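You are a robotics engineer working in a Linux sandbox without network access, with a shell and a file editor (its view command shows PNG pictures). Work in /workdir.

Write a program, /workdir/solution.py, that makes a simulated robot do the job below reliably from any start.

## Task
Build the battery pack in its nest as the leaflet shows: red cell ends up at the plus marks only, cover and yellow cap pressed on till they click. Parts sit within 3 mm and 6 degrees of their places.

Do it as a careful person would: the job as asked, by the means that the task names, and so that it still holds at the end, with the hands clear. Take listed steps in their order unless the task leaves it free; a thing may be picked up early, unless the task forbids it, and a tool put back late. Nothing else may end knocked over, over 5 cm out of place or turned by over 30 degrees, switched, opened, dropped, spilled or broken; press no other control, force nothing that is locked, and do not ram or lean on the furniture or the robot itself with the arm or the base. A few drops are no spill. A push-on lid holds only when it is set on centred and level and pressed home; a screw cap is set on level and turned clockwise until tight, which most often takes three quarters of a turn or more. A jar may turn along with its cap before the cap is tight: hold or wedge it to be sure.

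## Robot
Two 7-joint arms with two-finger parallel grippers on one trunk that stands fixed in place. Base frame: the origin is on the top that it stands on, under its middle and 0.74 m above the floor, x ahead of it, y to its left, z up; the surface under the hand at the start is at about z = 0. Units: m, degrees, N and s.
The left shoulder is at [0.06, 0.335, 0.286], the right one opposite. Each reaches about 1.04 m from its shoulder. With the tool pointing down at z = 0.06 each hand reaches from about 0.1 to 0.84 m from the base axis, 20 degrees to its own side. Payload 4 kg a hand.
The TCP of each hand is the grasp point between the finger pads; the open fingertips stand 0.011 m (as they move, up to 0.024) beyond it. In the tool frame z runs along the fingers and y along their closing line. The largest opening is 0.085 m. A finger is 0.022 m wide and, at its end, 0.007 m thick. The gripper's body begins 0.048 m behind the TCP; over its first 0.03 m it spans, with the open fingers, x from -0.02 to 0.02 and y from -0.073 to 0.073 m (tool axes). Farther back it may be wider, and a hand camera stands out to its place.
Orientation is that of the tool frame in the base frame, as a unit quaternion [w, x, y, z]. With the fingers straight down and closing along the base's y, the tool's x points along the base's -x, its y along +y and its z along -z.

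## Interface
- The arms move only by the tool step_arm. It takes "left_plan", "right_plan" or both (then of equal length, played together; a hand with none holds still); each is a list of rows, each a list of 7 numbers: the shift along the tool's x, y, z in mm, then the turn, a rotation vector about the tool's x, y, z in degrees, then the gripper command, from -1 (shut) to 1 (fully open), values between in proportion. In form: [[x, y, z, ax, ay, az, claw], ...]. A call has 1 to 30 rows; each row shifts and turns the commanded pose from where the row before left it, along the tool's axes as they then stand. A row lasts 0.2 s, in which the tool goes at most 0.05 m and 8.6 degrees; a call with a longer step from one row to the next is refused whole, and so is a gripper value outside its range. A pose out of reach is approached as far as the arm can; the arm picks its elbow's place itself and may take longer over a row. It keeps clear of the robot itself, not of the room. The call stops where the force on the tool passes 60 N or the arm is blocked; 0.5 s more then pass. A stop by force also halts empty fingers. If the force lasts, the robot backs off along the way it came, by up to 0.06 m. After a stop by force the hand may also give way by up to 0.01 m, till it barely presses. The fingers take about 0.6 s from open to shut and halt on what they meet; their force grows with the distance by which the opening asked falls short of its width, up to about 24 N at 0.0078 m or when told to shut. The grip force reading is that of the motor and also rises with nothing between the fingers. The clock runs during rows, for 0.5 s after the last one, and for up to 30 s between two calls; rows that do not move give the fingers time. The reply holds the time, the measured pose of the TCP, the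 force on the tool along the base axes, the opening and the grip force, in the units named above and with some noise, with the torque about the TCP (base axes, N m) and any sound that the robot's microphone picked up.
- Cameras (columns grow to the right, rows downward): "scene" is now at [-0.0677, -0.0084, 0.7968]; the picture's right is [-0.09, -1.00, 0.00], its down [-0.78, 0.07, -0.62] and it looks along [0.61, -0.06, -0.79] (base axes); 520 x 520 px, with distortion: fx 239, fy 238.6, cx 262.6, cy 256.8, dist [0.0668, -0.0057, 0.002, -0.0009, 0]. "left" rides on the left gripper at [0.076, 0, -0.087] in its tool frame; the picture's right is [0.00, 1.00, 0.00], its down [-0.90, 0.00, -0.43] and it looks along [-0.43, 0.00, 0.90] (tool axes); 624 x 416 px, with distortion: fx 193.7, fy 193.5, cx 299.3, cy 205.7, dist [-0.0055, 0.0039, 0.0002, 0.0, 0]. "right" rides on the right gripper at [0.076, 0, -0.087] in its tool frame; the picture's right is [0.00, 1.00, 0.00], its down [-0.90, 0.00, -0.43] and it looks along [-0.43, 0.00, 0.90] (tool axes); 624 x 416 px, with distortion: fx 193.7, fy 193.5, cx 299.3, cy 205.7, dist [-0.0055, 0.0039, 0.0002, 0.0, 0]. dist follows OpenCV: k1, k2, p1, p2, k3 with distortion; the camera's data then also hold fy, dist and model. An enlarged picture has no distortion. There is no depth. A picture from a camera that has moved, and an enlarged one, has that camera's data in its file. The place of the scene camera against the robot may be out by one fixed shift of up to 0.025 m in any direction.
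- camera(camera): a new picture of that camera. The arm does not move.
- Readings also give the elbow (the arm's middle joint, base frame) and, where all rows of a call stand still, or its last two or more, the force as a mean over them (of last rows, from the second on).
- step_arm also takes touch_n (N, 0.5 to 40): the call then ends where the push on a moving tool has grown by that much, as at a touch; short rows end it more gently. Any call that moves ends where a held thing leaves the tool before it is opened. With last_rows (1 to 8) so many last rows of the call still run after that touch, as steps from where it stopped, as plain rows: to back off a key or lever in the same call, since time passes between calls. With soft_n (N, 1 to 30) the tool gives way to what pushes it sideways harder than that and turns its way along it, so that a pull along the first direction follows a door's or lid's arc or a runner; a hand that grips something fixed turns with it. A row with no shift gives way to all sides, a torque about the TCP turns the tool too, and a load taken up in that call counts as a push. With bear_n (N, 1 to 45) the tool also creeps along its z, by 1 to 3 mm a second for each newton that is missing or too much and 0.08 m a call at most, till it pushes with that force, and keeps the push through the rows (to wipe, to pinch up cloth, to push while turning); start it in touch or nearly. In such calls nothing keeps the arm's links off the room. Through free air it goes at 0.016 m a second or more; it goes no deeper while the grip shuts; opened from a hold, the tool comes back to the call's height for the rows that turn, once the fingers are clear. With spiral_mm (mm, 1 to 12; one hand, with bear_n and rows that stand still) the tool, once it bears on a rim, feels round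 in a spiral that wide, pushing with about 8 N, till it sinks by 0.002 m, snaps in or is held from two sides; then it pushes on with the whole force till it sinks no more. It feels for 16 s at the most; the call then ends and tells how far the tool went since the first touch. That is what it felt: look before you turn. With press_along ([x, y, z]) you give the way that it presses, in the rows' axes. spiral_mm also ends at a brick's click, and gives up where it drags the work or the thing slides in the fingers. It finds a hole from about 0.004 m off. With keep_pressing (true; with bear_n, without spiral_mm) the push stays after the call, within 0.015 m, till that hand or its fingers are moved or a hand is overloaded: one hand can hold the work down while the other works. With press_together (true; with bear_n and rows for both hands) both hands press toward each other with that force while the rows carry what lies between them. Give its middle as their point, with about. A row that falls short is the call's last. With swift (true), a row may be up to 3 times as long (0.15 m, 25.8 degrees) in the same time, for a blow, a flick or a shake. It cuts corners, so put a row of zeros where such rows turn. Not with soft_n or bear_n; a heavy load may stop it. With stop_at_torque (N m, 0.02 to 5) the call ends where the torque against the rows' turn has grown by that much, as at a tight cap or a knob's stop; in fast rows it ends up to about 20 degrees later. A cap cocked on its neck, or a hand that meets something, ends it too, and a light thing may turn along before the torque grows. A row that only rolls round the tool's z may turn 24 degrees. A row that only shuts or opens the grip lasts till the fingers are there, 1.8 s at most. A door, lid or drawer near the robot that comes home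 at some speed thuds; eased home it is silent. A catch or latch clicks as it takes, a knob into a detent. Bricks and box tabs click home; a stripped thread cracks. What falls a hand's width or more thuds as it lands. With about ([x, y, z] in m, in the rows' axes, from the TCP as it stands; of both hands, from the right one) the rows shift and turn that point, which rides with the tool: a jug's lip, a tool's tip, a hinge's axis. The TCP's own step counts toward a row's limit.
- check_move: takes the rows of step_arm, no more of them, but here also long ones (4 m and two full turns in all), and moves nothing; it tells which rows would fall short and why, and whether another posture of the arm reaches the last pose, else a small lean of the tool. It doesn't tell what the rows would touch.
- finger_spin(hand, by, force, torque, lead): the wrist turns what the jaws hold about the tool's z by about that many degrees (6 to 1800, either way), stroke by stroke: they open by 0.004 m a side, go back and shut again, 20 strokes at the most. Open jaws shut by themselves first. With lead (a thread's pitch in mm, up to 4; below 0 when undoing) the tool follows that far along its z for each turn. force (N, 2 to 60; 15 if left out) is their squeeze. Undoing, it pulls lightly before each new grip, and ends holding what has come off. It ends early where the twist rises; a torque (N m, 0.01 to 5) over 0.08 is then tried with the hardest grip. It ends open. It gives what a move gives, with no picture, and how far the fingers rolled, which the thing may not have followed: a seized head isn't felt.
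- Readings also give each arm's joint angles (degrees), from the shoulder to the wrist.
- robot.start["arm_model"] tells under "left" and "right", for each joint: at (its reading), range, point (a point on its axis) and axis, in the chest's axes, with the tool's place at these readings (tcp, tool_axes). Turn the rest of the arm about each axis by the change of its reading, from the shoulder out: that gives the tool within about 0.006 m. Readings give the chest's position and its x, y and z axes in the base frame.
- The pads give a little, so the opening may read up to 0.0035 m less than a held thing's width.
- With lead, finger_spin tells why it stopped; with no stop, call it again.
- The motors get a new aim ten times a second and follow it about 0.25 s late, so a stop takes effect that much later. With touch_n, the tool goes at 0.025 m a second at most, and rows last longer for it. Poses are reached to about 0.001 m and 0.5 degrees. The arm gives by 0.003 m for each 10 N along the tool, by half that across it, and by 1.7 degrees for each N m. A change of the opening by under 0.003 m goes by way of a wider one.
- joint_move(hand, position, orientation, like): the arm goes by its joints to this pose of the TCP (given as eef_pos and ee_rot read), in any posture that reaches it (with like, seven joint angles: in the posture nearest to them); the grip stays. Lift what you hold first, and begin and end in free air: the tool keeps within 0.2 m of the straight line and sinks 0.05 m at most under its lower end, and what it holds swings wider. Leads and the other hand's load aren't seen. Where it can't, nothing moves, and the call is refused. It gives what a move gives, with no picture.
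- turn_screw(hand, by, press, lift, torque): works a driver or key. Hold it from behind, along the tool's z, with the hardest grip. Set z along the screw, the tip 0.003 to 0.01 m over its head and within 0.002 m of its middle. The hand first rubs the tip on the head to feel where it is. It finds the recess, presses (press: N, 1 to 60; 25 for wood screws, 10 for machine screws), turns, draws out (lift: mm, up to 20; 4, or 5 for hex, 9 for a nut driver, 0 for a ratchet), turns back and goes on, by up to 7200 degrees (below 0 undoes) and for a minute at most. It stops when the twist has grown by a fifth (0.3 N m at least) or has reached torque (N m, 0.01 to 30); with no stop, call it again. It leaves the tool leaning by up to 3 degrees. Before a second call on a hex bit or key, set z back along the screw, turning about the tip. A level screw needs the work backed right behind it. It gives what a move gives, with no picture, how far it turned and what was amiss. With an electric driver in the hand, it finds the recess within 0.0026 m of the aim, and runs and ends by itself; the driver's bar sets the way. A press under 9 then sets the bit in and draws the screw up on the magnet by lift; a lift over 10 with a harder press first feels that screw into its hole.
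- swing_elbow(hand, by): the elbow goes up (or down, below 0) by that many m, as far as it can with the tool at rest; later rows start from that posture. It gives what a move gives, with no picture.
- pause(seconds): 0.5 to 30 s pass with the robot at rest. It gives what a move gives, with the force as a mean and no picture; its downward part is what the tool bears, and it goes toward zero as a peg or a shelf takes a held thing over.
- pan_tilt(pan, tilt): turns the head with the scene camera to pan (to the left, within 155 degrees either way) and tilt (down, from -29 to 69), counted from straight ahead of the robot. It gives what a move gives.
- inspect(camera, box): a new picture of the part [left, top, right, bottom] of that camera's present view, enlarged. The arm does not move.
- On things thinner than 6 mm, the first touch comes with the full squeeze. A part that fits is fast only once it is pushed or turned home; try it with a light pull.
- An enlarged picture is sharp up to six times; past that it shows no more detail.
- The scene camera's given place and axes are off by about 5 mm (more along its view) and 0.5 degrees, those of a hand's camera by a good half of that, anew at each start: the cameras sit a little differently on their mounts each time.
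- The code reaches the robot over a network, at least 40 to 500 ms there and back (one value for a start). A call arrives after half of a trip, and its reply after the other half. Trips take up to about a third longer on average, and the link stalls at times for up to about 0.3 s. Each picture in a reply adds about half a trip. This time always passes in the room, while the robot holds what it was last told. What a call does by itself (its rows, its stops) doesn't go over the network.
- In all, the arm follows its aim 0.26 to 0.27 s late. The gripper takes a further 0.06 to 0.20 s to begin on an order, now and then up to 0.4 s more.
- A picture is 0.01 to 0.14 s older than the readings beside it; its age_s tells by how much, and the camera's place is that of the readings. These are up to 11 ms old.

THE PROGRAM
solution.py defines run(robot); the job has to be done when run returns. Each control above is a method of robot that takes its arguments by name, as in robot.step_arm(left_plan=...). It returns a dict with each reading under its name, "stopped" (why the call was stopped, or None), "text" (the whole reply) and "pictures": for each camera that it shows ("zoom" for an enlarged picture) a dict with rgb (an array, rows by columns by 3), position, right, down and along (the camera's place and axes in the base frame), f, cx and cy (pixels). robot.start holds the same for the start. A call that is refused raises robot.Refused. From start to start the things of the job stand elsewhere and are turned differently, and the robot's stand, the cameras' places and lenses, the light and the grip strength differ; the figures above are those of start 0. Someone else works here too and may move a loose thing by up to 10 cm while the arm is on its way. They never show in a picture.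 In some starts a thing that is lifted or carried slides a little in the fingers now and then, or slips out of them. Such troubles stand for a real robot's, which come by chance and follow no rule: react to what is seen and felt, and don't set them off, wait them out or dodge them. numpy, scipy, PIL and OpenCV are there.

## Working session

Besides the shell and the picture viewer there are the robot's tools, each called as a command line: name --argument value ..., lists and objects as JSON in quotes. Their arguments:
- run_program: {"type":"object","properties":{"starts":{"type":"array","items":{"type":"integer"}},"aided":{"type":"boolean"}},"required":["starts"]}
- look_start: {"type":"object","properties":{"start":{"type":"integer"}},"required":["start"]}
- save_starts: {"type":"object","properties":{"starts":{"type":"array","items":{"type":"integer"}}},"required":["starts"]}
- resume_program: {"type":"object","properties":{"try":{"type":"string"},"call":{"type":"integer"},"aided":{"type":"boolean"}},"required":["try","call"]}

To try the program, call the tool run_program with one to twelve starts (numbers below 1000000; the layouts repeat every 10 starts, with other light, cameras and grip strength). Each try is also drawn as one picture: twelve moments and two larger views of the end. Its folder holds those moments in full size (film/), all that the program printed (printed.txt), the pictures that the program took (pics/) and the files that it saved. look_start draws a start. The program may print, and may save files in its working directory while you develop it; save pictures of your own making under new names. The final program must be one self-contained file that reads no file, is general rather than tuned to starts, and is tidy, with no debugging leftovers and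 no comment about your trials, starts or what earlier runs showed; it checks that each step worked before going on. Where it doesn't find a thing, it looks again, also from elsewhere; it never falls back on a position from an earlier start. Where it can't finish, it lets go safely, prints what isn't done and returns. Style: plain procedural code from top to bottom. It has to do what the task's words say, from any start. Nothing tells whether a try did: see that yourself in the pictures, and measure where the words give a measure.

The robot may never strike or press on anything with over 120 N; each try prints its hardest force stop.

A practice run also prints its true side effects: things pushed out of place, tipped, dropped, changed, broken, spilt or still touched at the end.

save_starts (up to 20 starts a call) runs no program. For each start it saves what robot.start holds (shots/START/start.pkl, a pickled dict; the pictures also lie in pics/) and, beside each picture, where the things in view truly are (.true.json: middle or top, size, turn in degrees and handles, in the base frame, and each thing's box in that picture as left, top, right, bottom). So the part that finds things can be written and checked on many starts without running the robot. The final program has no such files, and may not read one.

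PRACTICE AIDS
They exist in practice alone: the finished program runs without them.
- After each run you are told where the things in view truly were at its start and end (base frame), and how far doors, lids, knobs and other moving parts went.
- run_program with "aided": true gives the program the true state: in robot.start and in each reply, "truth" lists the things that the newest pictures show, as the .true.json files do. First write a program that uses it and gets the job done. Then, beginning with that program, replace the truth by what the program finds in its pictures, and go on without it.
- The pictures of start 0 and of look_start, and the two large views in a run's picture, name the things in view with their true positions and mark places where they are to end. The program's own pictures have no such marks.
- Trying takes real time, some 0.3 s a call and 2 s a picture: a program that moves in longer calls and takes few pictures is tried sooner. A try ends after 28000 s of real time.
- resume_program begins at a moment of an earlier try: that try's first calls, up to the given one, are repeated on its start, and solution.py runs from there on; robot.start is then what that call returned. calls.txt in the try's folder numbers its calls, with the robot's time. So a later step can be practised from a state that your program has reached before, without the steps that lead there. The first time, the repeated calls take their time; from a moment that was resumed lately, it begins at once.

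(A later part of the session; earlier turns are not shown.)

```bash
cd /workdir && sed -n 331,640p src/vision.py
```

```text
        total *= 0.03 + 0.97 * read_off(np.where(view['covered'], 0.6, colour(view, name)), pixels, 0.3).max(axis=1).mean(axis=1)
    return total


def search(view, kind, floor, centre, radius, avoid=()):
    """The pose within the radius where the picture looks most like this thing, and its likeness."""
    model = MODELS[kind]

    def rated(poses):
        turns = Rotation.from_rotvec(poses[:, 2:] * UP, degrees=True).as_matrix()
        return likeness(view, model['spots'], poses * [1, 1, 0] + floor * UP, turns)

    step = min(model['size'][1] / 5, model['size'][0] / 4, 8)
    swing = np.degrees(2.5 * step / max(model['size'][:2])) if model['period'] else 0
    ticks = np.arange(-int(radius / step), int(radius / step) + 1) * step
    places = np.stack(np.meshgrid(ticks, ticks), -1).reshape(-1, 2) + centre[:2]
    name, points = model['spots'][0]
    points = points.reshape(-1, 3)
    near = int(2 * np.hypot(*points[:, :2].T).min() * view['f'] / (view['eye'][2] - floor - points[0, 2])) + 5
    pixels = project(view, np.c_[places, np.full(len(places), floor + points[0, 2])])
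    keep = sample(cv2.dilate(colour(view, name), np.ones((near, near), np.uint8)), pixels, 0) > 0.4
    for other in avoid:
        keep &= np.hypot(*(places - other[:2]).T) > 0.7 * min(model['size'][:2])
    if not keep.any():
        return None, 0.0
    yaws = np.arange(0, model['period'], swing) if swing else [0.0]
    poses = np.vstack([np.c_[places[keep], np.full(keep.sum(), yaw)] for yaw in yaws])
    scores = np.concatenate([rated(poses[k:k + 5000]) for k in range(0, len(poses), 5000)])
    nudges = np.array([(a, b, c) for a in (-1, 0, 1) for b in (-1, 0, 1) for c in (-1, 0, 1)]) * [step, step, swing]
    for scale, count in ((0.5, 60), (0.25, 30), (0.12, 12), (0.06, 6)):
        poses = np.unique((poses[np.argsort(-scores)[:count], None] + nudges * scale).reshape(-1, 3), axis=0)
        scores = rated(poses)
    best = poses[scores.argmax()]
    alike = (scores > 0.98 * scores.max()) & (abs(poses - best) <= [step, step, swing]).all(axis=1)
    x, y, yaw = poses[alike].mean(axis=0)
    return level(x, y, floor, yaw), scores.max()


def scale_at(view, kind, pose):
    """Pixels to the mm at the thing."""
    return view['f'] / np.linalg.norm(view['eye'] - pose[0] - pose[1] @ UP * MODELS[kind]['size'][2] / 2)


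def outline(view, kind, pose):
    """The visible outlines of the thing's pieces: for each its tone, points in the thing's axes and
    their outward directions in the picture."""
    pieces = [(name, points, faces(points)) for name, points in MODELS[kind]['edges']]
    eye = (view['eye'] - pose[0]) @ pose[1]
    lines = []
    for name, points, own in pieces:
        pixels = project(view, placed(points, pose))
        hull = cv2.convexHull(pixels.astype(np.float32), returnPoints=False)[:, 0]
        marks, normals, run = [], [], 3.0
        for a, b in zip(hull, np.roll(hull, -1)):
            dx, dy = pixels[b] - pixels[a]
            length = min(np.hypot(dx, dy), 2000)
            for t in np.arange(run, length, 6) / length:
                marks.append(points[a] + t * (points[b] - points[a]))
                normals.append(np.array([dy, -dx]) / np.hypot(dx, dy))
            run = (run - length) % 6
        if not marks or (own is None and eye[2] < points[0, 2]):
            continue
        marks, normals = np.array(marks), np.array(normals)
        at = project(view, placed(marks, pose))
        normals *= np.sign(((at - pixels.mean(axis=0)) * normals).sum(axis=1))[:, None]
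        seen = ((at > 4) & (at < np.array(view['image'].shape[1::-1]) - 5)).all(axis=1)
        for other_name, other, planes in pieces:
            if planes is not None and planes is not own and (own is not None or (planes @ np.r_[points.mean(axis=0), 1]).max() > -0.5):
                seen &= ~hidden(eye, marks, planes)
                if other_name == name and own is not None:
                    ring = cv2.convexHull(project(view, placed(other, pose)).astype(np.float32))
                    seen &= [cv2.pointPolygonTest(ring, tuple(map(float, p)), False) < 0 for p in at + 1.5 * normals]
        for planes in view['solids']:
            seen &= ~hidden(view['eye'], placed(marks, pose), planes, 0)
        if seen.any():
            lines.append((name, marks[seen], normals[seen]))
    return lines


def learn(view, kind, pose):
    """All edges that this picture shows on the thing, in the form of an outline."""
    solids = [planes for planes in (faces(points) for _, points in MODELS[kind]['edges']) if planes is not None]
    eye = (view['eye'] - pose[0]) @ pose[1]
    free = cv2.erode((~view['covered']).astype(np.uint8), np.ones((5, 5), np.uint8), borderValue=0) > 0
    lines = []
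    for name in ('shade', MODELS[kind]['edges'][0][0]):
        image = tone(view, name).astype(np.float32)
        dy, dx = np.gradient(image)
        v, u = np.nonzero(free & (cv2.Canny((dx * 2000).astype(np.int16), (dy * 2000).astype(np.int16), 25, 45, L2gradient=True) > 0))
        normals = -np.c_[dx[v, u], dy[v, u]] / np.hypot(dx[v, u], dy[v, u])[:, None]
        at = np.c_[u, v] + normals * steepest(image, np.c_[u, v], normals, 1)[0][:, None]
        far = eye + 400 * rays_of(view, at) @ pose[1]
        depth = np.min([entry(eye, far, planes, -0.5) for planes in solids], axis=0)
        on = np.flatnonzero(depth < 1)
        on = on[np.random.default_rng(0).permutation(len(on))[:400]]
        if len(on):
            lines.append((name, eye + depth[on, None] * (far[on] - eye), normals[on]))
    return lines


def steepest(image, at, normals, reach):
    """Where the image falls most steeply along each normal (pixels), and whether that is a clear edge."""
    offsets = np.arange(-reach - 2, reach + 3.0)
    profile = sample(image, at[:, None] + normals[:, None] * offsets[:, None], np.nan)
    drop = np.nan_to_num(profile[:, :-2] - profile[:, 2:]) / 2
    peak = drop[:, 1:-1].argmax(axis=1) + 1
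    left, mid, right = (drop[np.arange(len(peak)), peak + k] for k in (-1, 0, 1))
    shift = offsets[peak + 1] + 0.5 * np.clip((left - right) / np.minimum(left - 2 * mid + right, -1e-6), -1, 1)
    return shift, (mid >= left) & (mid >= right) & (mid > 0.008)


def weight(name):
    return 0.3 if name == 'hole' else 1.0


def shifted(pose, change, about=ORIGIN):
    """The pose after a shift (mm) and a turn (degrees) along the axes of about, a frame fixed to the thing."""
    step = np.array(change[:3], float), Rotation.from_rotvec(change[3:], degrees=True).as_matrix()
    return joined(joined(joined(pose, about), step), inverse(about))


def sweep(views, kind, pose, limits, about=ORIGIN, learnt=None):
    """Try shifts and turns within the limits, ever finer. Returns the pose whose outline meets the most edges."""
    random, limits = np.random.default_rng(0), np.array(limits, float)
    lever = np.repeat([1, np.radians(max(MODELS[kind]['size']) / 2)], 3)
    lines = [(k, name, placed(marks[::2], inverse(about)), normals[::2])
             for k, view in enumerate(views) for name, marks, normals in learnt or outline(view, kind, pose)]
    scales = [scale_at(view, kind, pose) for view in views]
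    finest = max(0.7, 1.2 / min(scales))
    cells = np.prod(2 * (limits * lever)[limits > 0] / finest)
    count = int(np.clip(2 * cells, 200, 6000))
    step = finest * max(1, (cells / count) ** (1 / np.count_nonzero(limits)))
    changes = random.uniform(-1, 1, (count, 6)) * limits
    while True:
        turns = Rotation.from_rotvec(changes[:, 3:], degrees=True).as_matrix()
        total, slopes = np.zeros(len(changes)), {}
        for k, name, marks, normals in lines:
            view, width = views[k], step * scales[k]
            if (k, name) not in slopes:
                slopes[k, name] = np.gradient(cv2.GaussianBlur(tone(view, name), (0, 0), 0.5 * width))
            pixels = project(view, placed(marks @ turns.transpose(0, 2, 1) + changes[:, None, :3], joined(pose, about)))
            u, v = np.moveaxis(np.clip(pixels + 0.5, 0, np.array(view['image'].shape[1::-1]) - 1).astype(int), -1, 0)
            drop = -(slopes[k, name][1][v, u] * normals[:, 0] + slopes[k, name][0][v, u] * normals[:, 1]) * width
            total += weight(name) * np.tanh(np.maximum(drop, 0) / 0.12).sum(axis=1)
        best = changes[np.argsort(-total)[:30]]
        if step <= finest:
            return shifted(pose, best[0], about)
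        changes = np.vstack([best, np.repeat(best, 60, axis=0) + random.normal(0, 0.5 * step, (1800, 6)) / lever * (limits > 0)])
        step = max(finest, 0.7 * step)


def edges_near(view, kind, pose, span, learnt=None):
    """For each point of the outline the edge within span (mm) of it. A row holds the point, the edge's
    pixel, its outward direction in mm to the pixel, and a weight that is zero where no edge shows."""
    scale = scale_at(view, kind, pose)
    rows = [np.zeros((0, 8))]
    for name, marks, normals in learnt or outline(view, kind, pose):
        at = project(view, placed(marks, pose))
        shift, clear = steepest(tone(view, name), at, normals, max(2, int(span * scale)))
        rows.append(np.c_[marks, at + normals * shift[:, None], normals / scale, clear * weight(name)])
    return np.vstack(rows)


def misfit(view, pose, edges):
    """How far (mm) the edges lie from the outline at this pose."""
    return ((project(view, placed(edges[:, :3], pose)) - edges[:, 3:5]) * edges[:, 5:7]).sum(axis=1)


def fit(views, kind, pose, freedom, about=ORIGIN, learnt=None):
    """Lay the thing's outline on the edges in the pictures. freedom: how far it is likely to shift (mm) and
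    turn (degrees). Returns the pose and the share of the outline that has an edge."""
    freedom, x = np.array(freedom, float), np.zeros(6)

    def errors_at(x):
        return np.concatenate([misfit(view, shifted(pose, x * freedom, about), rows) for view, rows in zip(views, edges)])

    for span in (1.0, 0.7, 0.5) if learnt else (1.8, 1.3, 1.0):
        edges = [edges_near(view, kind, shifted(pose, x * freedom, about), span, learnt) for view in views]
        weights = np.vstack(edges)[:, 7]
        if np.count_nonzero(weights) < 6:
            return pose, 0.0
        for _ in range(4):
            errors = errors_at(x)
            slopes = np.array([errors_at(x + d) - errors for d in np.eye(6) * 1e-3]) * 1e3
            weighted = slopes * weights / (1 + (errors * 4 / span) ** 2)
            x -= np.linalg.solve(weighted @ slopes.T + 0.1 * np.eye(6), weighted @ errors + 0.1 * x)
    tolerance = max(0.5, 1.2 / scale_at(views[0], kind, pose))
    return shifted(pose, x * freedom, about), np.mean((abs(errors_at(x)) < tolerance) & (weights > 0))


def locate(view, kind, floor, centre, radius, avoid=()):
    """Find a thing that stands on a level floor. Returns its pose and how sure that is, from 0 to 1."""
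    pose, score = search(view, kind, floor, centre, radius, avoid)
    if score < 0.2:
        return None, 0.0
    limits = np.array([6, 6, 0, 0, 0, 6 if MODELS[kind]['period'] else 0])
    pose, share = fit([view], kind, sweep([view], kind, pose, limits), limits)
    return pose, score * share


def contrast(view, patches, points, width):
    """For each set of points: how well their convex outline parts the patches from the rest of the picture,
    and the share of that outline that the picture shows."""
    pixels = project(view, points)
    corners = np.take_along_axis(pixels, (pixels @ disc(2, 0, 0, n=16)[:, :2].T).argmax(axis=1)[..., None], axis=1)
    sides = np.roll(corners, -1, axis=1) - corners
    lengths = np.linalg.norm(sides, axis=2, keepdims=True) + 1e-6
    outward = (sides[..., ::-1] * [width, -width] / lengths)[:, :, None]
    at = corners[:, :, None] + sides[:, :, None] * np.array([[0.12], [0.37], [0.63], [0.88]])
    soft = cv2.GaussianBlur(patches, (0, 0), 0.5 * width)
    shown = read_off(~view['covered'], at + outward, False) * lengths / lengths.sum(axis=1, keepdims=True) / 4
    return ((read_off(soft, at - outward, 0) - read_off(soft, at + outward, 0)) * shown).sum(axis=(1, 2)), shown.sum(axis=(1, 2))


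def hunt(views, patches, kind, centre, reach):
    """Poses within reach (x, y) of the centre, on any side and at any height, at which the thing's main piece fills a patch
    of its colour in the pictures. Returns them with their scores, the best first."""
    random, count = np.random.default_rng(0), 60000
    piece = MODELS[kind]['edges'][0][1]
    middle = piece.mean(axis=0)
    rays = [rays_of(view, np.argwhere(patch > 0.25)[:, ::-1]) for view, patch in zip(views, patches)]
    eyes, rays = np.repeat([view['eye'] for view in views], [len(part) for part in rays], axis=0), np.vstack(rays)
    if not len(rays):
        return []
    picks = random.integers(len(rays), size=count)
    turns = Rotation.from_rotvec(random.uniform(0, 2 * np.pi, (count, 1)) * UP).as_matrix() @ random.choice(RESTS, count)
    leans = np.eye(3)[random.integers(3, size=count)] * random.uniform(-45, 45, (count, 1)) * (random.random((count, 1)) < 0.5)
    turns = turns @ Rotation.from_rotvec(leans, degrees=True).as_matrix()
    heights = (turns[:, 2] @ (middle - piece).T).max(axis=1) + random.uniform(-60, 90, count).clip(0)
    places = eyes[picks] + rays[picks] * ((heights - eyes[picks, 2]) / rays[picks, 2])[:, None]
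    near = np.flatnonzero((abs(places - centre)[:, :2] < reach).all(axis=1))[:15000]
    if not len(near):
        return []
    places, turns = places[None, near], turns[None, near]
    lever = np.linalg.norm(piece - middle, axis=1).max()
    for width, keep in zip(np.geomspace(0.15 * lever + 1, 1, 9), (240, 180, 130, 90, 60, 40, 30, 24, 24)):
        points = ((piece - middle) @ turns.swapaxes(-1, -2) + places[:, :, None]).reshape(-1, len(piece), 3)
        steps, shown = np.sum([contrast(view, patch, points, max(width * view['f'] / (view['eye'] - centre)[2], 1.5))
                               for view, patch in zip(views, patches)], axis=0)
        foot = points[..., 2].min(axis=1)
        scores = (steps / np.maximum(shown, 1) - np.maximum(-0.02 * foot, 0.0006 * foot)).reshape(places.shape[:2])
        chains = np.argsort(-scores.max(axis=0))[:keep]
        best = scores.argmax(axis=0)[chains], chains
        found = list(zip(places[best], turns[best], scores[best]))
        nudges = random.normal(0, 0.6 * width, (30, len(chains), 6)) * random.uniform(0, 1.5, (30, 1, 1))
        nudges[0] = 0
        places = places[best] + nudges[..., :3]
        turns = Rotation.from_rotvec(nudges[..., 3:].reshape(-1, 3) * 1.5 / lever).as_matrix().reshape(30, -1, 3, 3) @ turns[best]
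    return [((place - R @ middle, R), score) for place, R, score in found]


def propped(views, kind, near, R):
    """The pose that fits best among those near this one in which the thing lies tilted as R says."""
    middle, results = MODELS[kind]['edges'][0][1].mean(axis=0), []
    for yaw in range(0, 360, 30):
        turned = turn('z', yaw) @ R
        pose, about = (placed(middle, near) - turned @ middle, turned), (middle, turned.T)
        pose[0][2] -= min(0, lowest(kind, pose))
        results.append(fit(views, kind, sweep(views, kind, pose, (8, 8, 5, 0, 0, 16), about), (3, 3, 3, 0, 0, 3), about))
    return max(results, key=lambda result: result[1] ** 2 * (0.3 + right_way_up(views, kind, result[0])))[0]


def flips(kind, pose):
    """The poses in which the thing's main piece fills the same room as in this one."""
    about = MODELS[kind]['edges'][0][1].mean(axis=0), np.eye(3)
    return [pose] + [shifted(pose, 180 * change, about) for change in np.eye(6)[3:6 if MODELS[kind]['period'] == 360 else 4]]


def side_likeness(views, spots, pose, side, unseen):
    """How well the colours agree on the thing's top (side 1) or under its foot (-1), in the pictures that show it."""
    rays = np.array([view['eye'] for view in views]) - placed(spots[0][1].reshape(-1, 3).mean(axis=0), pose)
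    facing = (side * rays @ pose[1][:, 2] / np.linalg.norm(rays, axis=1)).clip(0)
    scores = [likeness(view, spots, pose[0][None], pose[1][None])[0] for view in views]
    return (facing @ scores + 0.02 * unseen) / (facing.sum() + 0.02)


def spring_at_rest(pose):
    """The spring's pose with its axis upright or level, whichever is nearer."""
    x, y, z = pose[1][:, 2]
    R = turn('z', np.degrees(np.arctan2(y, x))) @ turn('y', 90 * (abs(z) < 0.7))
    return middle_of('spring', pose) - middle_of('spring', (0, R)), R


def coil_likeness(view, pose):
    """How clearly stripes run across the spring's axis, from 0 to 1."""
    middle, end = project(view, placed(np.outer([6, 12], UP), pose))
    scale = scale_at(view, 'spring', pose)
    spots = middle + patch(7, 7, 0, nx=15, ny=15)[:, :2] * scale
    slopes = scale * np.array([sample(slope, spots, 0) for slope in np.gradient(tone(view, 'shade'))[::-1]])
    along = (end - middle) @ slopes / (np.linalg.norm(end - middle) + 1e-9)
    return np.sum(along ** 2) / (np.sum(slopes ** 2) + 1e-9) * ramp(np.median(abs(along)), 0.05, 0.1)


def right_way_up(views, kind, pose):
    """How surely the thing's top is where the pose has it, from 0 to 1. Of a cell, the redder end is plus."""
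    if kind == 'spring':
        return np.mean([coil_likeness(view, pose) for view in views])
    if kind.endswith('cell'):
        top, foot = (side_likeness(views, [('reddish', disc(11, z, z))], pose, side, 0.25) for z, side in ((65, 1), (0, -1)))
        return 0.5 + (top - foot) * (0.5 if kind == 'plus cell' else -0.5)
    spots = [(name, points) for name, points in MODELS[kind]['spots'] if not name.startswith(('not', 'blue'))]
    unseen = {'button': 0.85, 'cap': 0.6, 'narrow plate': 0.4, 'wide plate': 0.4}.get(kind, 0.15)
    return side_likeness(views, MODELS[kind].get('top', spots), pose, 1, unseen)
```

```bash
cd /workdir && sed -n 1,400p src/main.py
```

```text
# ---------------------------------------------------------------- looking

def mounted(view, correction):
    """The view with its camera put where the correction of the mount says."""
    axes = view['given axes']
    return dict(view, eye=view['tool'][0] + axes @ (lens[view['hand']]['place'] + correction[:3]),
                axes=axes @ Rotation.from_rotvec(correction[3:], degrees=True).as_matrix())


def look(robot, hand, points=None):
    """An enlarged picture from a hand's camera that holds these points, or else a wide one."""
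    p, R = tcp(hand)
    camera = lens[hand]
    width, height = camera['size']
    if points is None:
        middle, half = camera['centre'] + [0, -0.42 * camera['f']], 0.64 * camera['f']
    else:
        axes = R @ camera['axes']
        pixels = project(dict(camera, eye=p + axes @ camera['place'], axes=axes), points).clip(0, camera['size'])
        middle = (pixels.min(axis=0) + pixels.max(axis=0)) / 2
        half = max(np.ptp(pixels[:, 0]) / 3, np.ptp(pixels[:, 1]) / 2, 35)
    half = np.array([1.5, 1]) * min(half, height / 2, width / 3)
    middle = np.clip(middle, half, camera['size'] - half)
    picture = robot.inspect(camera=hand, box=[int(round(v)) for v in (*(middle - half), *(middle + half))])['pictures']['zoom']
    view = {'hand': hand, 'tool': (p, R), 'given axes': np.array([picture[k] for k in ('right', 'down', 'along')]).T,
            'f': picture['f'], 'centre': np.array([picture['cx'], picture['cy']]),
            'image': balanced(picture['rgb'], hand), 'colours': {}}
    return mark_fingers(mounted(view, mount[hand]), opening(hand))


def make_room(robot, hand, y):
    """Take the other hand well away from the nest and from the place where this one will work."""
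    other = HANDS[hand == 'left']
    aside = max(SIDE[other] * bench['nest'][0][1] + 400, SIDE[other] * y + 320)
    if SIDE[other] * aim[other][0][1] < aside - 30 or aim[other][0][2] < 280:
        travel(robot, other, np.array([400.0, SIDE[other] * aside, 300.0]), upright(180), 300)


def nearer_hand(y):
    return 'left' if y > 0 else 'right'


def look_from(robot, hand, place, yaw=180, points=None):
    make_room(robot, hand, place[1])
    travel(robot, hand, np.array(place, float), upright(yaw), place[2], 85, slack=60)
    return look(robot, hand, points)


def survey(robot, again=False):
    """Wide pictures of the whole table; asked again, it takes them from other places."""
    x, ys, z = (450, (70, 300, 530), 280) if again else (420, (190, 440), 330)
    return [look_from(robot, hand, [x, y * SIDE[hand], z]) for hand in HANDS for y in ys]


def map_table(views):
    """Note the bare places on the table with the room around each, and the stand of the leaflet."""
    grid = np.moveaxis(np.mgrid[200:700:4, -700:700:4, 0:1], 0, -1)[:, :, 0].astype(float)
    white, blue = (np.max([read_off(colour(view, name) * ~view['covered'], project(view, grid), 0) for view in views], axis=0) > 0.5
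                   for name in ('white', 'blue'))
    places = np.dstack([grid[..., :2], 4 * ndimage.distance_transform_edt(blue)])[::11, ::11].reshape(-1, 3)
    bench['spare'] = places[(places[:, 2] > 40) & (places[:, 0] > 380)]
    low, high = grid[blue].min(axis=0), grid[blue].max(axis=0)
    bench['table'] = (low + high) / 2, (high - low)[:2] / 2 - [0, 60]
    labels = ndimage.label(white)[0]
    sheet = grid[labels == np.bincount(labels[:15].ravel(), white[:15].ravel()).argmax()]
    right, left = (sheet[(sheet @ [1, side / 2, 0]).argmax()] for side in (-1, 1))
    ahead = np.cross(left - right, UP) / np.linalg.norm(left - right)
    bench['leaflet'] = np.array([corner - back * ahead + z * UP for corner in (left, right)
                                for back, z in ((0, 0), (140, 270), (190, 270), (190, 0))])


def others_like(name):
    """The middles of the other things that could be taken for this one."""
    family = kinds[name].split()[-1]
    return [middle_of(kinds[other], pose) for other, pose in {**where, **built}.items()
            if other != name and kinds[other].endswith(family)]


def patches_of(view, name, ruled_out=()):
    """Where the picture has the thing's main colour over the table; it counts for less where something else is known to be."""
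    hue, (centre, reach) = MODELS[kinds[name]]['colour'], bench['table']
    twins = [placed(MODELS[kinds[other]]['edges'][0][1], pose) for other, pose in {**where, **built}.items()
             if other != name and MODELS[kinds[other]]['colour'] == hue]
    trust = shaded(view, (0.35 if hue == 'steel' else 0.75, obstacles(name) + [bench['leaflet']]), (0.3, twins), (0, ruled_out))
    return colour(view, hue) * trust * ~view['covered'] * (abs(ground_of(view) - centre)[..., :2] < reach + [-5, 55]).all(axis=2)


def pose_in(views, name, guess):
    """The thing's whole pose, with height and tilt, from close pictures of several sides, and how well it fits."""
    kind, walls = kinds[name], walls_around(name, 0)
    if kind.endswith('cell'):
        views = [dict(view, solids=view['solids'] + [faces(corners) for corners in obstacles(name)]) for view in views]

    def refined(pose):
        pose, freedom = (spring_at_rest(pose), (3, 3, 3, 0, 0, 8)) if kind == 'spring' else (pose, [3] * 6)
        about = pivot(kind, pose)
        pose, share = fit(views, kind, sweep(views, kind, pose, freedom, about), freedom, about)
        sure = right_way_up(views, kind, pose)
        share *= all(np.linalg.norm((middle_of(kind, pose) - other) * [1, 1, 0.3]) > 10 for other in others_like(name))
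        share *= kind != 'spring' or sure > 0.43
        share *= max(MODELS[kind]['size']) < 100 or tilt_of(pose[1]) < 20 or gap(about[0][None], pose, walls) > -5
        as_laid_down = tilt_of(where[name][1]) > 45 and pose[1][:, 2] @ where[name][1][:, 2] > 0.95
        return share ** 2 * (0.3 + sure + 0.2 * as_laid_down), pose, share

    starts = []
    for pose, _ in hunt(views, [patches_of(view, name) for view in views], kind, middle_of(kind, guess), 70):
        if len(starts) < 3 and all(apart(kind, flip, start) > 5 for start in starts for flip in flips(kind, pose)):
            starts.append(pose)
    starts.append(sweep(views, kind, guess, (9, 9, 10, 10, 10, 8), pivot(kind, guess)))
    starts += [propped(views, kind, starts[0], R) for R in MODELS[kind].get('props', ())]
    results = [refined(guess)] + [refined(flip) for start in starts for flip in flips(kind, start)]
    results += [refined(flip) for flip in flips(kind, max(results, key=lambda result: result[2])[1])]
    _, pose, share = max(results, key=lambda result: result[0])
    if share and tilt_of(pose[1]) < 3:
        x, y, z = middle_of(kind, pose) - pivot(kind, pose)[0]
        return fit(views, kind, level(x, y, max(z, 0), yaw_of(pose[1])), (3, 3, 0, 0, 0, 3))
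    if tilt_of(pose[1]) > 30 and not MODELS[kind]['period']:
        pose = shifted(pose, [0, 0, 0, 0, 0, np.degrees(np.arctan2(pose[1][2, 1], pose[1][2, 0]))])
    return pose, share


def look_round(robot, points, height):
    """Pictures of these points from four sides."""
    x, y, _ = points.mean(axis=0)
    hand, place = nearer_hand(y), np.array([max(x, 310), y, max(height, sky() + 30)])
    yaw, twist = heading(hand, (place, DOWN))
    return [look_from(robot, hand, place, yaw - twist + swing, points) for swing in (-130, -43, 43, 130)]


def measure(robot, name, guess):
    """The thing's pose, as seen from close by, and how well that fits."""
    points = np.vstack([surround(kinds[name], guess) + 30 * axis for axis in AXES])
    return pose_in(look_round(robot, points, points[:, 2].max() + 30), name, guess)


def guesses(robot, name):
    """Poses at which the thing may be: around its last place, wherever the table has changed, and as seen from elsewhere."""
    kind, last, ruled_out = kinds[name], where[name][0] * [1, 1, 0], []
    for stage, (tries, least) in enumerate(((2, 0.25), (3, 0.2), (3, 0.1))):
        views = survey(robot, stage > 1) if stage else look_round(robot, last + disc(300, 0, 60), 190)
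        area = bench['table'] if stage else (last, 140)
        masks = list(map(changed, views, first_views)) if stage == 1 else [shaded(view, (0, [bench['leaflet']])) for view in views]
        for _ in range(tries):
            finds = hunt(views, [mask * patches_of(view, name, ruled_out) for view, mask in zip(views, masks)], kind, *area)
            if not finds or finds[0][1] < least:
                break
            yield finds[0][0]
            ruled_out.append(surround(kind, finds[0][0], 4))


def find_again(robot, name, hints):
    """Measure the thing at the hints and then at other likely poses. A doubtful find counts only if none is better."""
    kind, finds = kinds[name], []
    good = GOOD_FIT.get(kind, 0.6)
    for guess in chain(hints, guesses(robot, name)):
        for _ in range(2):
            pose, share = measure(robot, name, guess)
            if share < 0.8 * good:
                break
            if np.hypot(*(middle_of(kind, pose) - middle_of(kind, guess))[:2]) < 45:
                finds.append((share, pose))
                break
            guess = pose
        if finds and finds[-1][0] > 1.15 * good:
            break
    if not finds:
        raise Trouble('the %s is not to be found' % name)
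    where[name] = max(finds, key=lambda find: find[0])[1]


def calibrate(robot, nest):
    """Fit the nest's pose and the mounts of both hand cameras to pictures of the nest's marks."""
    shots = []
    for hand in HANDS:
        make_room(robot, hand, nest[0][1])
        for swing, back, aside, height in ((0, 60, 90, 190), (90, 10, 0, 105), (0, 20, -70, 105), (-90, 40, 0, 105)):
            R = upright(180 + swing * SIDE[hand])
            travel(robot, hand, nest[0] + [0, aside * SIDE[hand], height] - back * R[:, 0], R, height, 85)
            view = look(robot, hand, surround('nest', nest, -5))
            pose, _ = search(view, 'nest', 0, nest[0], 12)
            if pose is not None:
                pose, share = fit([view], 'nest', sweep([view], 'nest', pose, (4, 4, 4, 0, 0, 2)), (5, 5, 4, 0.5, 0.5, 3))
                edges = edges_near(view, 'nest', pose, 0.8)
                if share > 0.5:
                    shots.append((view, edges[edges[:, 7] > 0]))
        if sum(view['hand'] == hand for view, _ in shots) < 3:
            raise Trouble("the nest's marks could not be measured")
    spread = np.tile([4, 4, 4, 0.4, 0.4, 0.4], 2)

    def errors(x):
        pose = level(x[0], x[1], 0, x[2])
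        corrections = dict(zip(HANDS, x[3:].reshape(2, 6)))
        return np.concatenate([misfit(mounted(view, corrections[view['hand']]), pose, edges) for view, edges in shots]
                              + [0.5 * x[3:] / spread])

    x = least_squares(errors, np.r_[nest[0][:2], yaw_of(nest[1]), np.zeros(12)]).x
    x = least_squares(errors, x, loss='soft_l1', f_scale=0.2).x
    mount.update(zip(HANDS, x[3:].reshape(2, 6)))
    return level(x[0], x[1], 0, x[2])


# ---------------------------------------------------------------- gripping

# Ways to hold each kind, the best first: the axis along which the fingers close, the width there,
# the grip's place along the part's length and the height of the fingertips over its foot.
GRIPS = {
    'shell': [('y', width, x, z) for width, z in ((55.8, 13), (50, 20.3)) for x in (0, 14, -14, 28, -28)],
    'plus cell': [('x', 18, 0, 50)],
    'minus cell': [('x', 18, 0, 52)],
    'frame': [('y', 50, x, z) for z in (4, 10) for x in (0, 14, -14, 28, -28)],
    'narrow plate': [('x', 2, 0, 6)],
    'wide plate': [('x', 2, 0, 6)],
    'board': [('y', 32, -26, z) for z in (7, 13)],
    'spring': [('y', 10.4, x, 3.5) for x in (4, 8)],
    'button': [('y', 26, 0, 6)],
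    'cover': [('y', 56, x, z) for z in (42, 56) for x in (0, 15, -15)],
    'cap': [(axis, width, 0, z) for z in (3, 7) for axis, width in (('y', 44.6), ('x', 28.6))],
}


TIPS_BACK = 70      # a thin thing that leans by less than this falls on its foot
PRESS_AT = {'cover': (10, 0, 70), 'cap': (0, 0, 12.3)}      # where a part that clicks is pressed
RESTS_ON = {'board': ('narrow plate', 'wide plate', 'other wide plate'), 'spring': ('board',), 'button': ('spring',), 'cover': ('button',)}
GOOD_FIT = {'shell': 0.4, 'frame': 0.4, 'spring': 0.35, 'cover': 0.45}


def obstacles(but):
    """The corners of the nest, of the rack and of the parts."""
    return bench['fixed'] + [surround(kinds[name], pose) for name, pose in {**where, **built}.items() if name != but]


def walls_around(name, table):
    """The planes that bound all else, solid by solid, with the table's top at this height."""
    solids = [faces(np.vstack([corners, corners * [1, 1, 0]])) for corners in obstacles(name) + [bench['leaflet']]]
    return np.array([np.resize(planes, (20, 4)) for planes in solids + [[0, 0, 1, -table]]])


def gap(points, pose, walls):
    """The least gap between these points of a body at this pose and the walls."""
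    return (walls[..., :3] @ placed(points, pose).T + walls[..., 3:]).max(axis=1).min()


def gripper(width):
    """Points on the fingers, the palm, the wrist and the camera, in the tool's axes."""
    half, tip = width / 2, tip_length(width)
    fingers = [(11, 0, 0), (11, 8, 0), (13, 14, 9), (13, 16, 21), (13, 16, 33), (18, 32, 43), (18, 16, 47)]
    body = [(20, half + 34, 60), (26, max(half + 34, 60), 75), (32, 66, 88), (38, 72, 100)]
    return np.vstack([patch(2 * x, width + 2 * y, tip - h, ny=2) for x, y, h in fingers]
                     + [patch(2 * x, 2 * y, tip - h, nx=3, ny=9) for x, y, h in body]
                     + [patch(90, 90, tip - h, nx=3, ny=6) for h in np.geomspace(118, 370, 9)]
                     + [patch(50, 50, z, 75, nx=4, ny=4) for z in (-72, -110)])


def bulk(kind):
    """Points that fill the thing."""
    return np.mgrid[-0.5:0.5:4j, -0.5:0.5:4j, 0:1:4j].reshape(3, -1).T * MODELS[kind]['size']


def alike(kind, pose, like):
    """The poses in which the thing looks the same as in this one; those of a round thing line up with like."""
    period = MODELS[kind]['period']
    first = 0 if period else yaw_of(like[1]) - yaw_of(pose[1])
    return [shifted(pose, [0, 0, 0, 0, 0, first + angle]) for angle in range(0, 360, period or 45)]


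def ways_to_set(kind, pose, goal):
    """Each way to take a thing that stands upright, or nearly, and set it at the goal, with its cost."""
    ends = [goal] if kind == 'spring' else alike(kind, goal, goal)[::1 if MODELS[kind]['period'] else 4]
    pairs = [(start, end, angle_between(start[1], end[1]) / 30 * bool(MODELS[kind]['period']))
             for start, end in product(alike(kind, pose, goal), ends)]
    for rank, (axis, width, x, z) in enumerate(GRIPS[kind]):
        for yaw, lean, hand in product((0, 180) if axis == 'y' else (90, 270), (0, 15, -15, 30, -30), HANDS):
            R = upright(yaw) @ turn('y', lean)
            if width < 20 and z + 22 * abs(R[2, 0]) > MODELS[kind]['size'][2]:
                continue
            tips = np.array([x, 0, z + 11 * abs(R[2, 0])]) + (11 * R[:, 2] * [1, 1, 0] if width > 20 else 0)
            grip = tips - tip_length(width) * R[:, 2], R
            for start, end, spin in pairs:
                cost = rank + 0.5 * abs(lean) + spin + strain(hand, joined(end, grip))
                yield cost, dict(hand=hand, pose=start, grip=grip, width=width, end=end, rest=None, turns=0)


def turns_left(kind, top):
    """How many times a thing that has this axis up must still be set down on another side."""
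    return {1: 0, 0: 1 + (abs(np.cross(top, UP)) @ MODELS[kind]['size'] > 79), -1: 2}[top[2]]


def ways_to_turn(kind, pose):
    """Each way to take a toppled thing and set it down on another side, or on the same one elsewhere, with its cost."""
    size, is_round = np.array(MODELS[kind]['size']), not MODELS[kind]['period']
    up, floor = AXES[(AXES @ pose[1][2]).argmax()], max(0, lowest(kind, pose) - 1)
    around = Rotation.from_rotvec(np.outer(range(0, 360, 15 if kind == 'spring' else 90), up), degrees=True)
    for ahead, lean, sign, hand in product(around.apply(np.roll(up, 1)).round(6), (0, 35, 45, 55), (1, -1), HANDS):
        closing, top = sign * np.cross(up, ahead), ahead if lean else up
        width, height, length = abs(closing) @ size, abs(up) @ size, abs(ahead) @ size
        if width > 79 or (is_round and lean and ahead[1]):
            continue
        cos, sin = np.cos(np.radians(lean)), np.sin(np.radians(lean))
        along, rest = -cos * up - sin * ahead, np.array([np.cross(closing, top), closing, top])
        reach = max(length - 20, min(2 + 11 * cos, length - (10 if height < 12 else 7.5))) - length / 2
        for shift in [reach] if lean else max(9, 0.3 * length) * np.linspace(-1, 1, 5):
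            tips = UP * size[2] / 2 + up * (max(height - 20, min(2, height / 2 - 6) + 11 * sin) - height / 2) + ahead * shift
            grip = tips - tip_length(width) * along, np.c_[np.cross(closing, along), closing, along]
            p, R = joined(pose, grip)
            grip[0][:] += pose[1][2] * max(0, floor + 1.2 + below_tcp(R, width + 6) - p[2])
            turns = turns_left(kind, top)
            yield 60 * turns + abs(shift) / 4 * (not lean), dict(hand=hand, pose=pose, grip=grip, width=width, rest=rest, turns=turns)


def ways_to_tip(kind, pose):
    """Each way to take a thin thing that lies on its back or its side, by two edges or by its upper rim, and tip it so far
    that it falls on its foot, or else set it down elsewhere as it is, with its cost."""
    size, sheet = np.array(MODELS[kind]['size']), MODELS[kind]['edges'][0][1]
    floor = max(0, lowest(kind, pose))
    for hinge, sign, hand in product(AXES[AXES[:, 2] == 0], (1, -1), HANDS):
        ahead, rim = np.cross(hinge, pose[1][2]), np.cross(hinge, UP)
        if np.linalg.norm(ahead) < 0.8:
            continue
        ahead /= np.linalg.norm(ahead)
        up, rim, half = np.cross(ahead, hinge), np.copysign(1, rim @ pose[1][2]) * rim, abs(rim) @ size / 2
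        grips = [(hinge, abs(hinge) @ size, lean, rim * max(0, half - 25), depth) for lean in (0, 15, 30, 45, 55) for depth in (10, 4)]
        grips += [(UP, sheet[:, 2].max(), np.degrees(np.arctan2(rim @ ahead, rim @ up)), rim * half, 10)] * int(half > 20)
        for closing, width, lean, spot, depth in grips:
            along = -np.cos(np.radians(lean)) * up - np.sin(np.radians(lean)) * ahead
            axes = np.c_[np.cross(sign * closing, along), sign * closing, along]
            tips = sheet.mean(axis=0) + spot + depth * along
            lift = max(0, floor + 2 + below_tcp(pose[1] @ axes, width + 10) - placed(tips - tip_length(width) * along, pose)[2])
            if width > 79 or abs(lean) > 60 or lift > depth:
                continue
            grip = tips - (tip_length(width) + lift / np.cos(np.radians(lean))) * along, axes
            for swing in (0, lean + 35, lean + 45, lean + 52):
                rest = turn('y', -swing) @ np.array([ahead, hinge, up])
                if not swing or tilt_of(rest) < min(TIPS_BACK, 7 * half):
                    cost = (tilt_of(rest) / 2 if swing else 90) + 10 - depth + lift + 20 * (closing is UP)
                    yield cost, dict(hand=hand, pose=pose, grip=grip, width=width, rest=rest, turns=int(not swing))


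def ways_to_right(kind, pose):
    if kind == 'spring':
        return chain(*(ways_to_turn(kind, flip) for flip in flips(kind, pose)))
    return (ways_to_tip if kind.endswith(('plate', 'board')) else ways_to_turn)(kind, pose)


def rated_grips(ways, failed=()):
    """The ways to take the thing, each with two openings of the fingers and with the cost of reaching it."""
    for cost, plan in ways:
        hand, tool = plan['hand'], joined(plan['pose'], plan['grip'])
        again = sum('held' not in old and old['hand'] == hand and np.linalg.norm(old['tool'][0] - tool[0]) < 8
                    and angle_between(old['tool'][1], tool[1]) < 12 for old in failed)
        cost += strain(hand, tool) + 18 * (hand != nearer_hand(plan['pose'][0][1])) + 40 * again
        for play in (10, 6):
            yield cost + 10 - play, dict(plan, tool=tool, open=min(plan['width'] + play, 85))


def crowding(plan, walls):
    """A cost that grows steeply where the open hand comes near something."""
    return 30 * max(0, 3 - gap(gripper(plan['open']), plan['tool'], walls))


def spare_place(name, plan, rest):
    """The best pose on the bare table for the thing in this grip, resting on the side that rest turns down, from which
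    it can be taken on. Returns it with its cost."""
    kind, hand, options = kinds[name], plan['hand'], []
    need, turns = max(MODELS[kind]['size']) / 2 + 45, plan['turns']
    for yaw in range(0, 360, 45):
        R = turn('z', yaw) @ rest
        foot = np.r_[middle_of(kind, (0, R))[:2], lowest(kind, (0, R))]
        for x, y, room in bench['spare']:
            end = [x, y, 0] - foot, R
            way = np.linalg.norm(end[0] - [where[name][0], bench['nest'][0]], axis=1).sum() + 4 * max(0, -SIDE[hand] * y)
            options.append((strain(hand, joined(end, plan['grip'])) + max(0, need - room) + way / 25, end))
    points = placed(gripper(plan['width'] + 6), plan['grip'])
    things, walls = walls_around(name, -100), walls_around(name, -1)

    def extra(end):
        cost = 3 * max(0, 30 - gap(np.vstack([bulk(kind), points]), end, things))
        if turns:
            onward = cheapest(rated_grips(ways_to_right(kind, end)), lambda plan: crowding(plan, walls), 40)[1]
            cost += np.clip(onward - 60 * turns + 30, 0, 300)
        return cost

    return cheapest(options, extra, 24 if turns else None)


def cheapest(options, extra, count=None):
    """The option with the least cost, once its extra cost is added, and that cost. So many are weighed at the most."""
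    best, least = None, 1e5
    for cost, option in sorted(options, key=lambda option: option[0])[:count]:
        if cost < least:
            cost += extra(option)
            best, least = (option, cost) if cost < least else (best, least)
    return best, least


def plan_grip(name, goal, failed):
    """The best way to take the thing, unlike the ways that have failed."""
    kind, pose, walls = kinds[name], where[name], walls_around(name, -1)
    if tilt_of(pose[1]) < 45:
```

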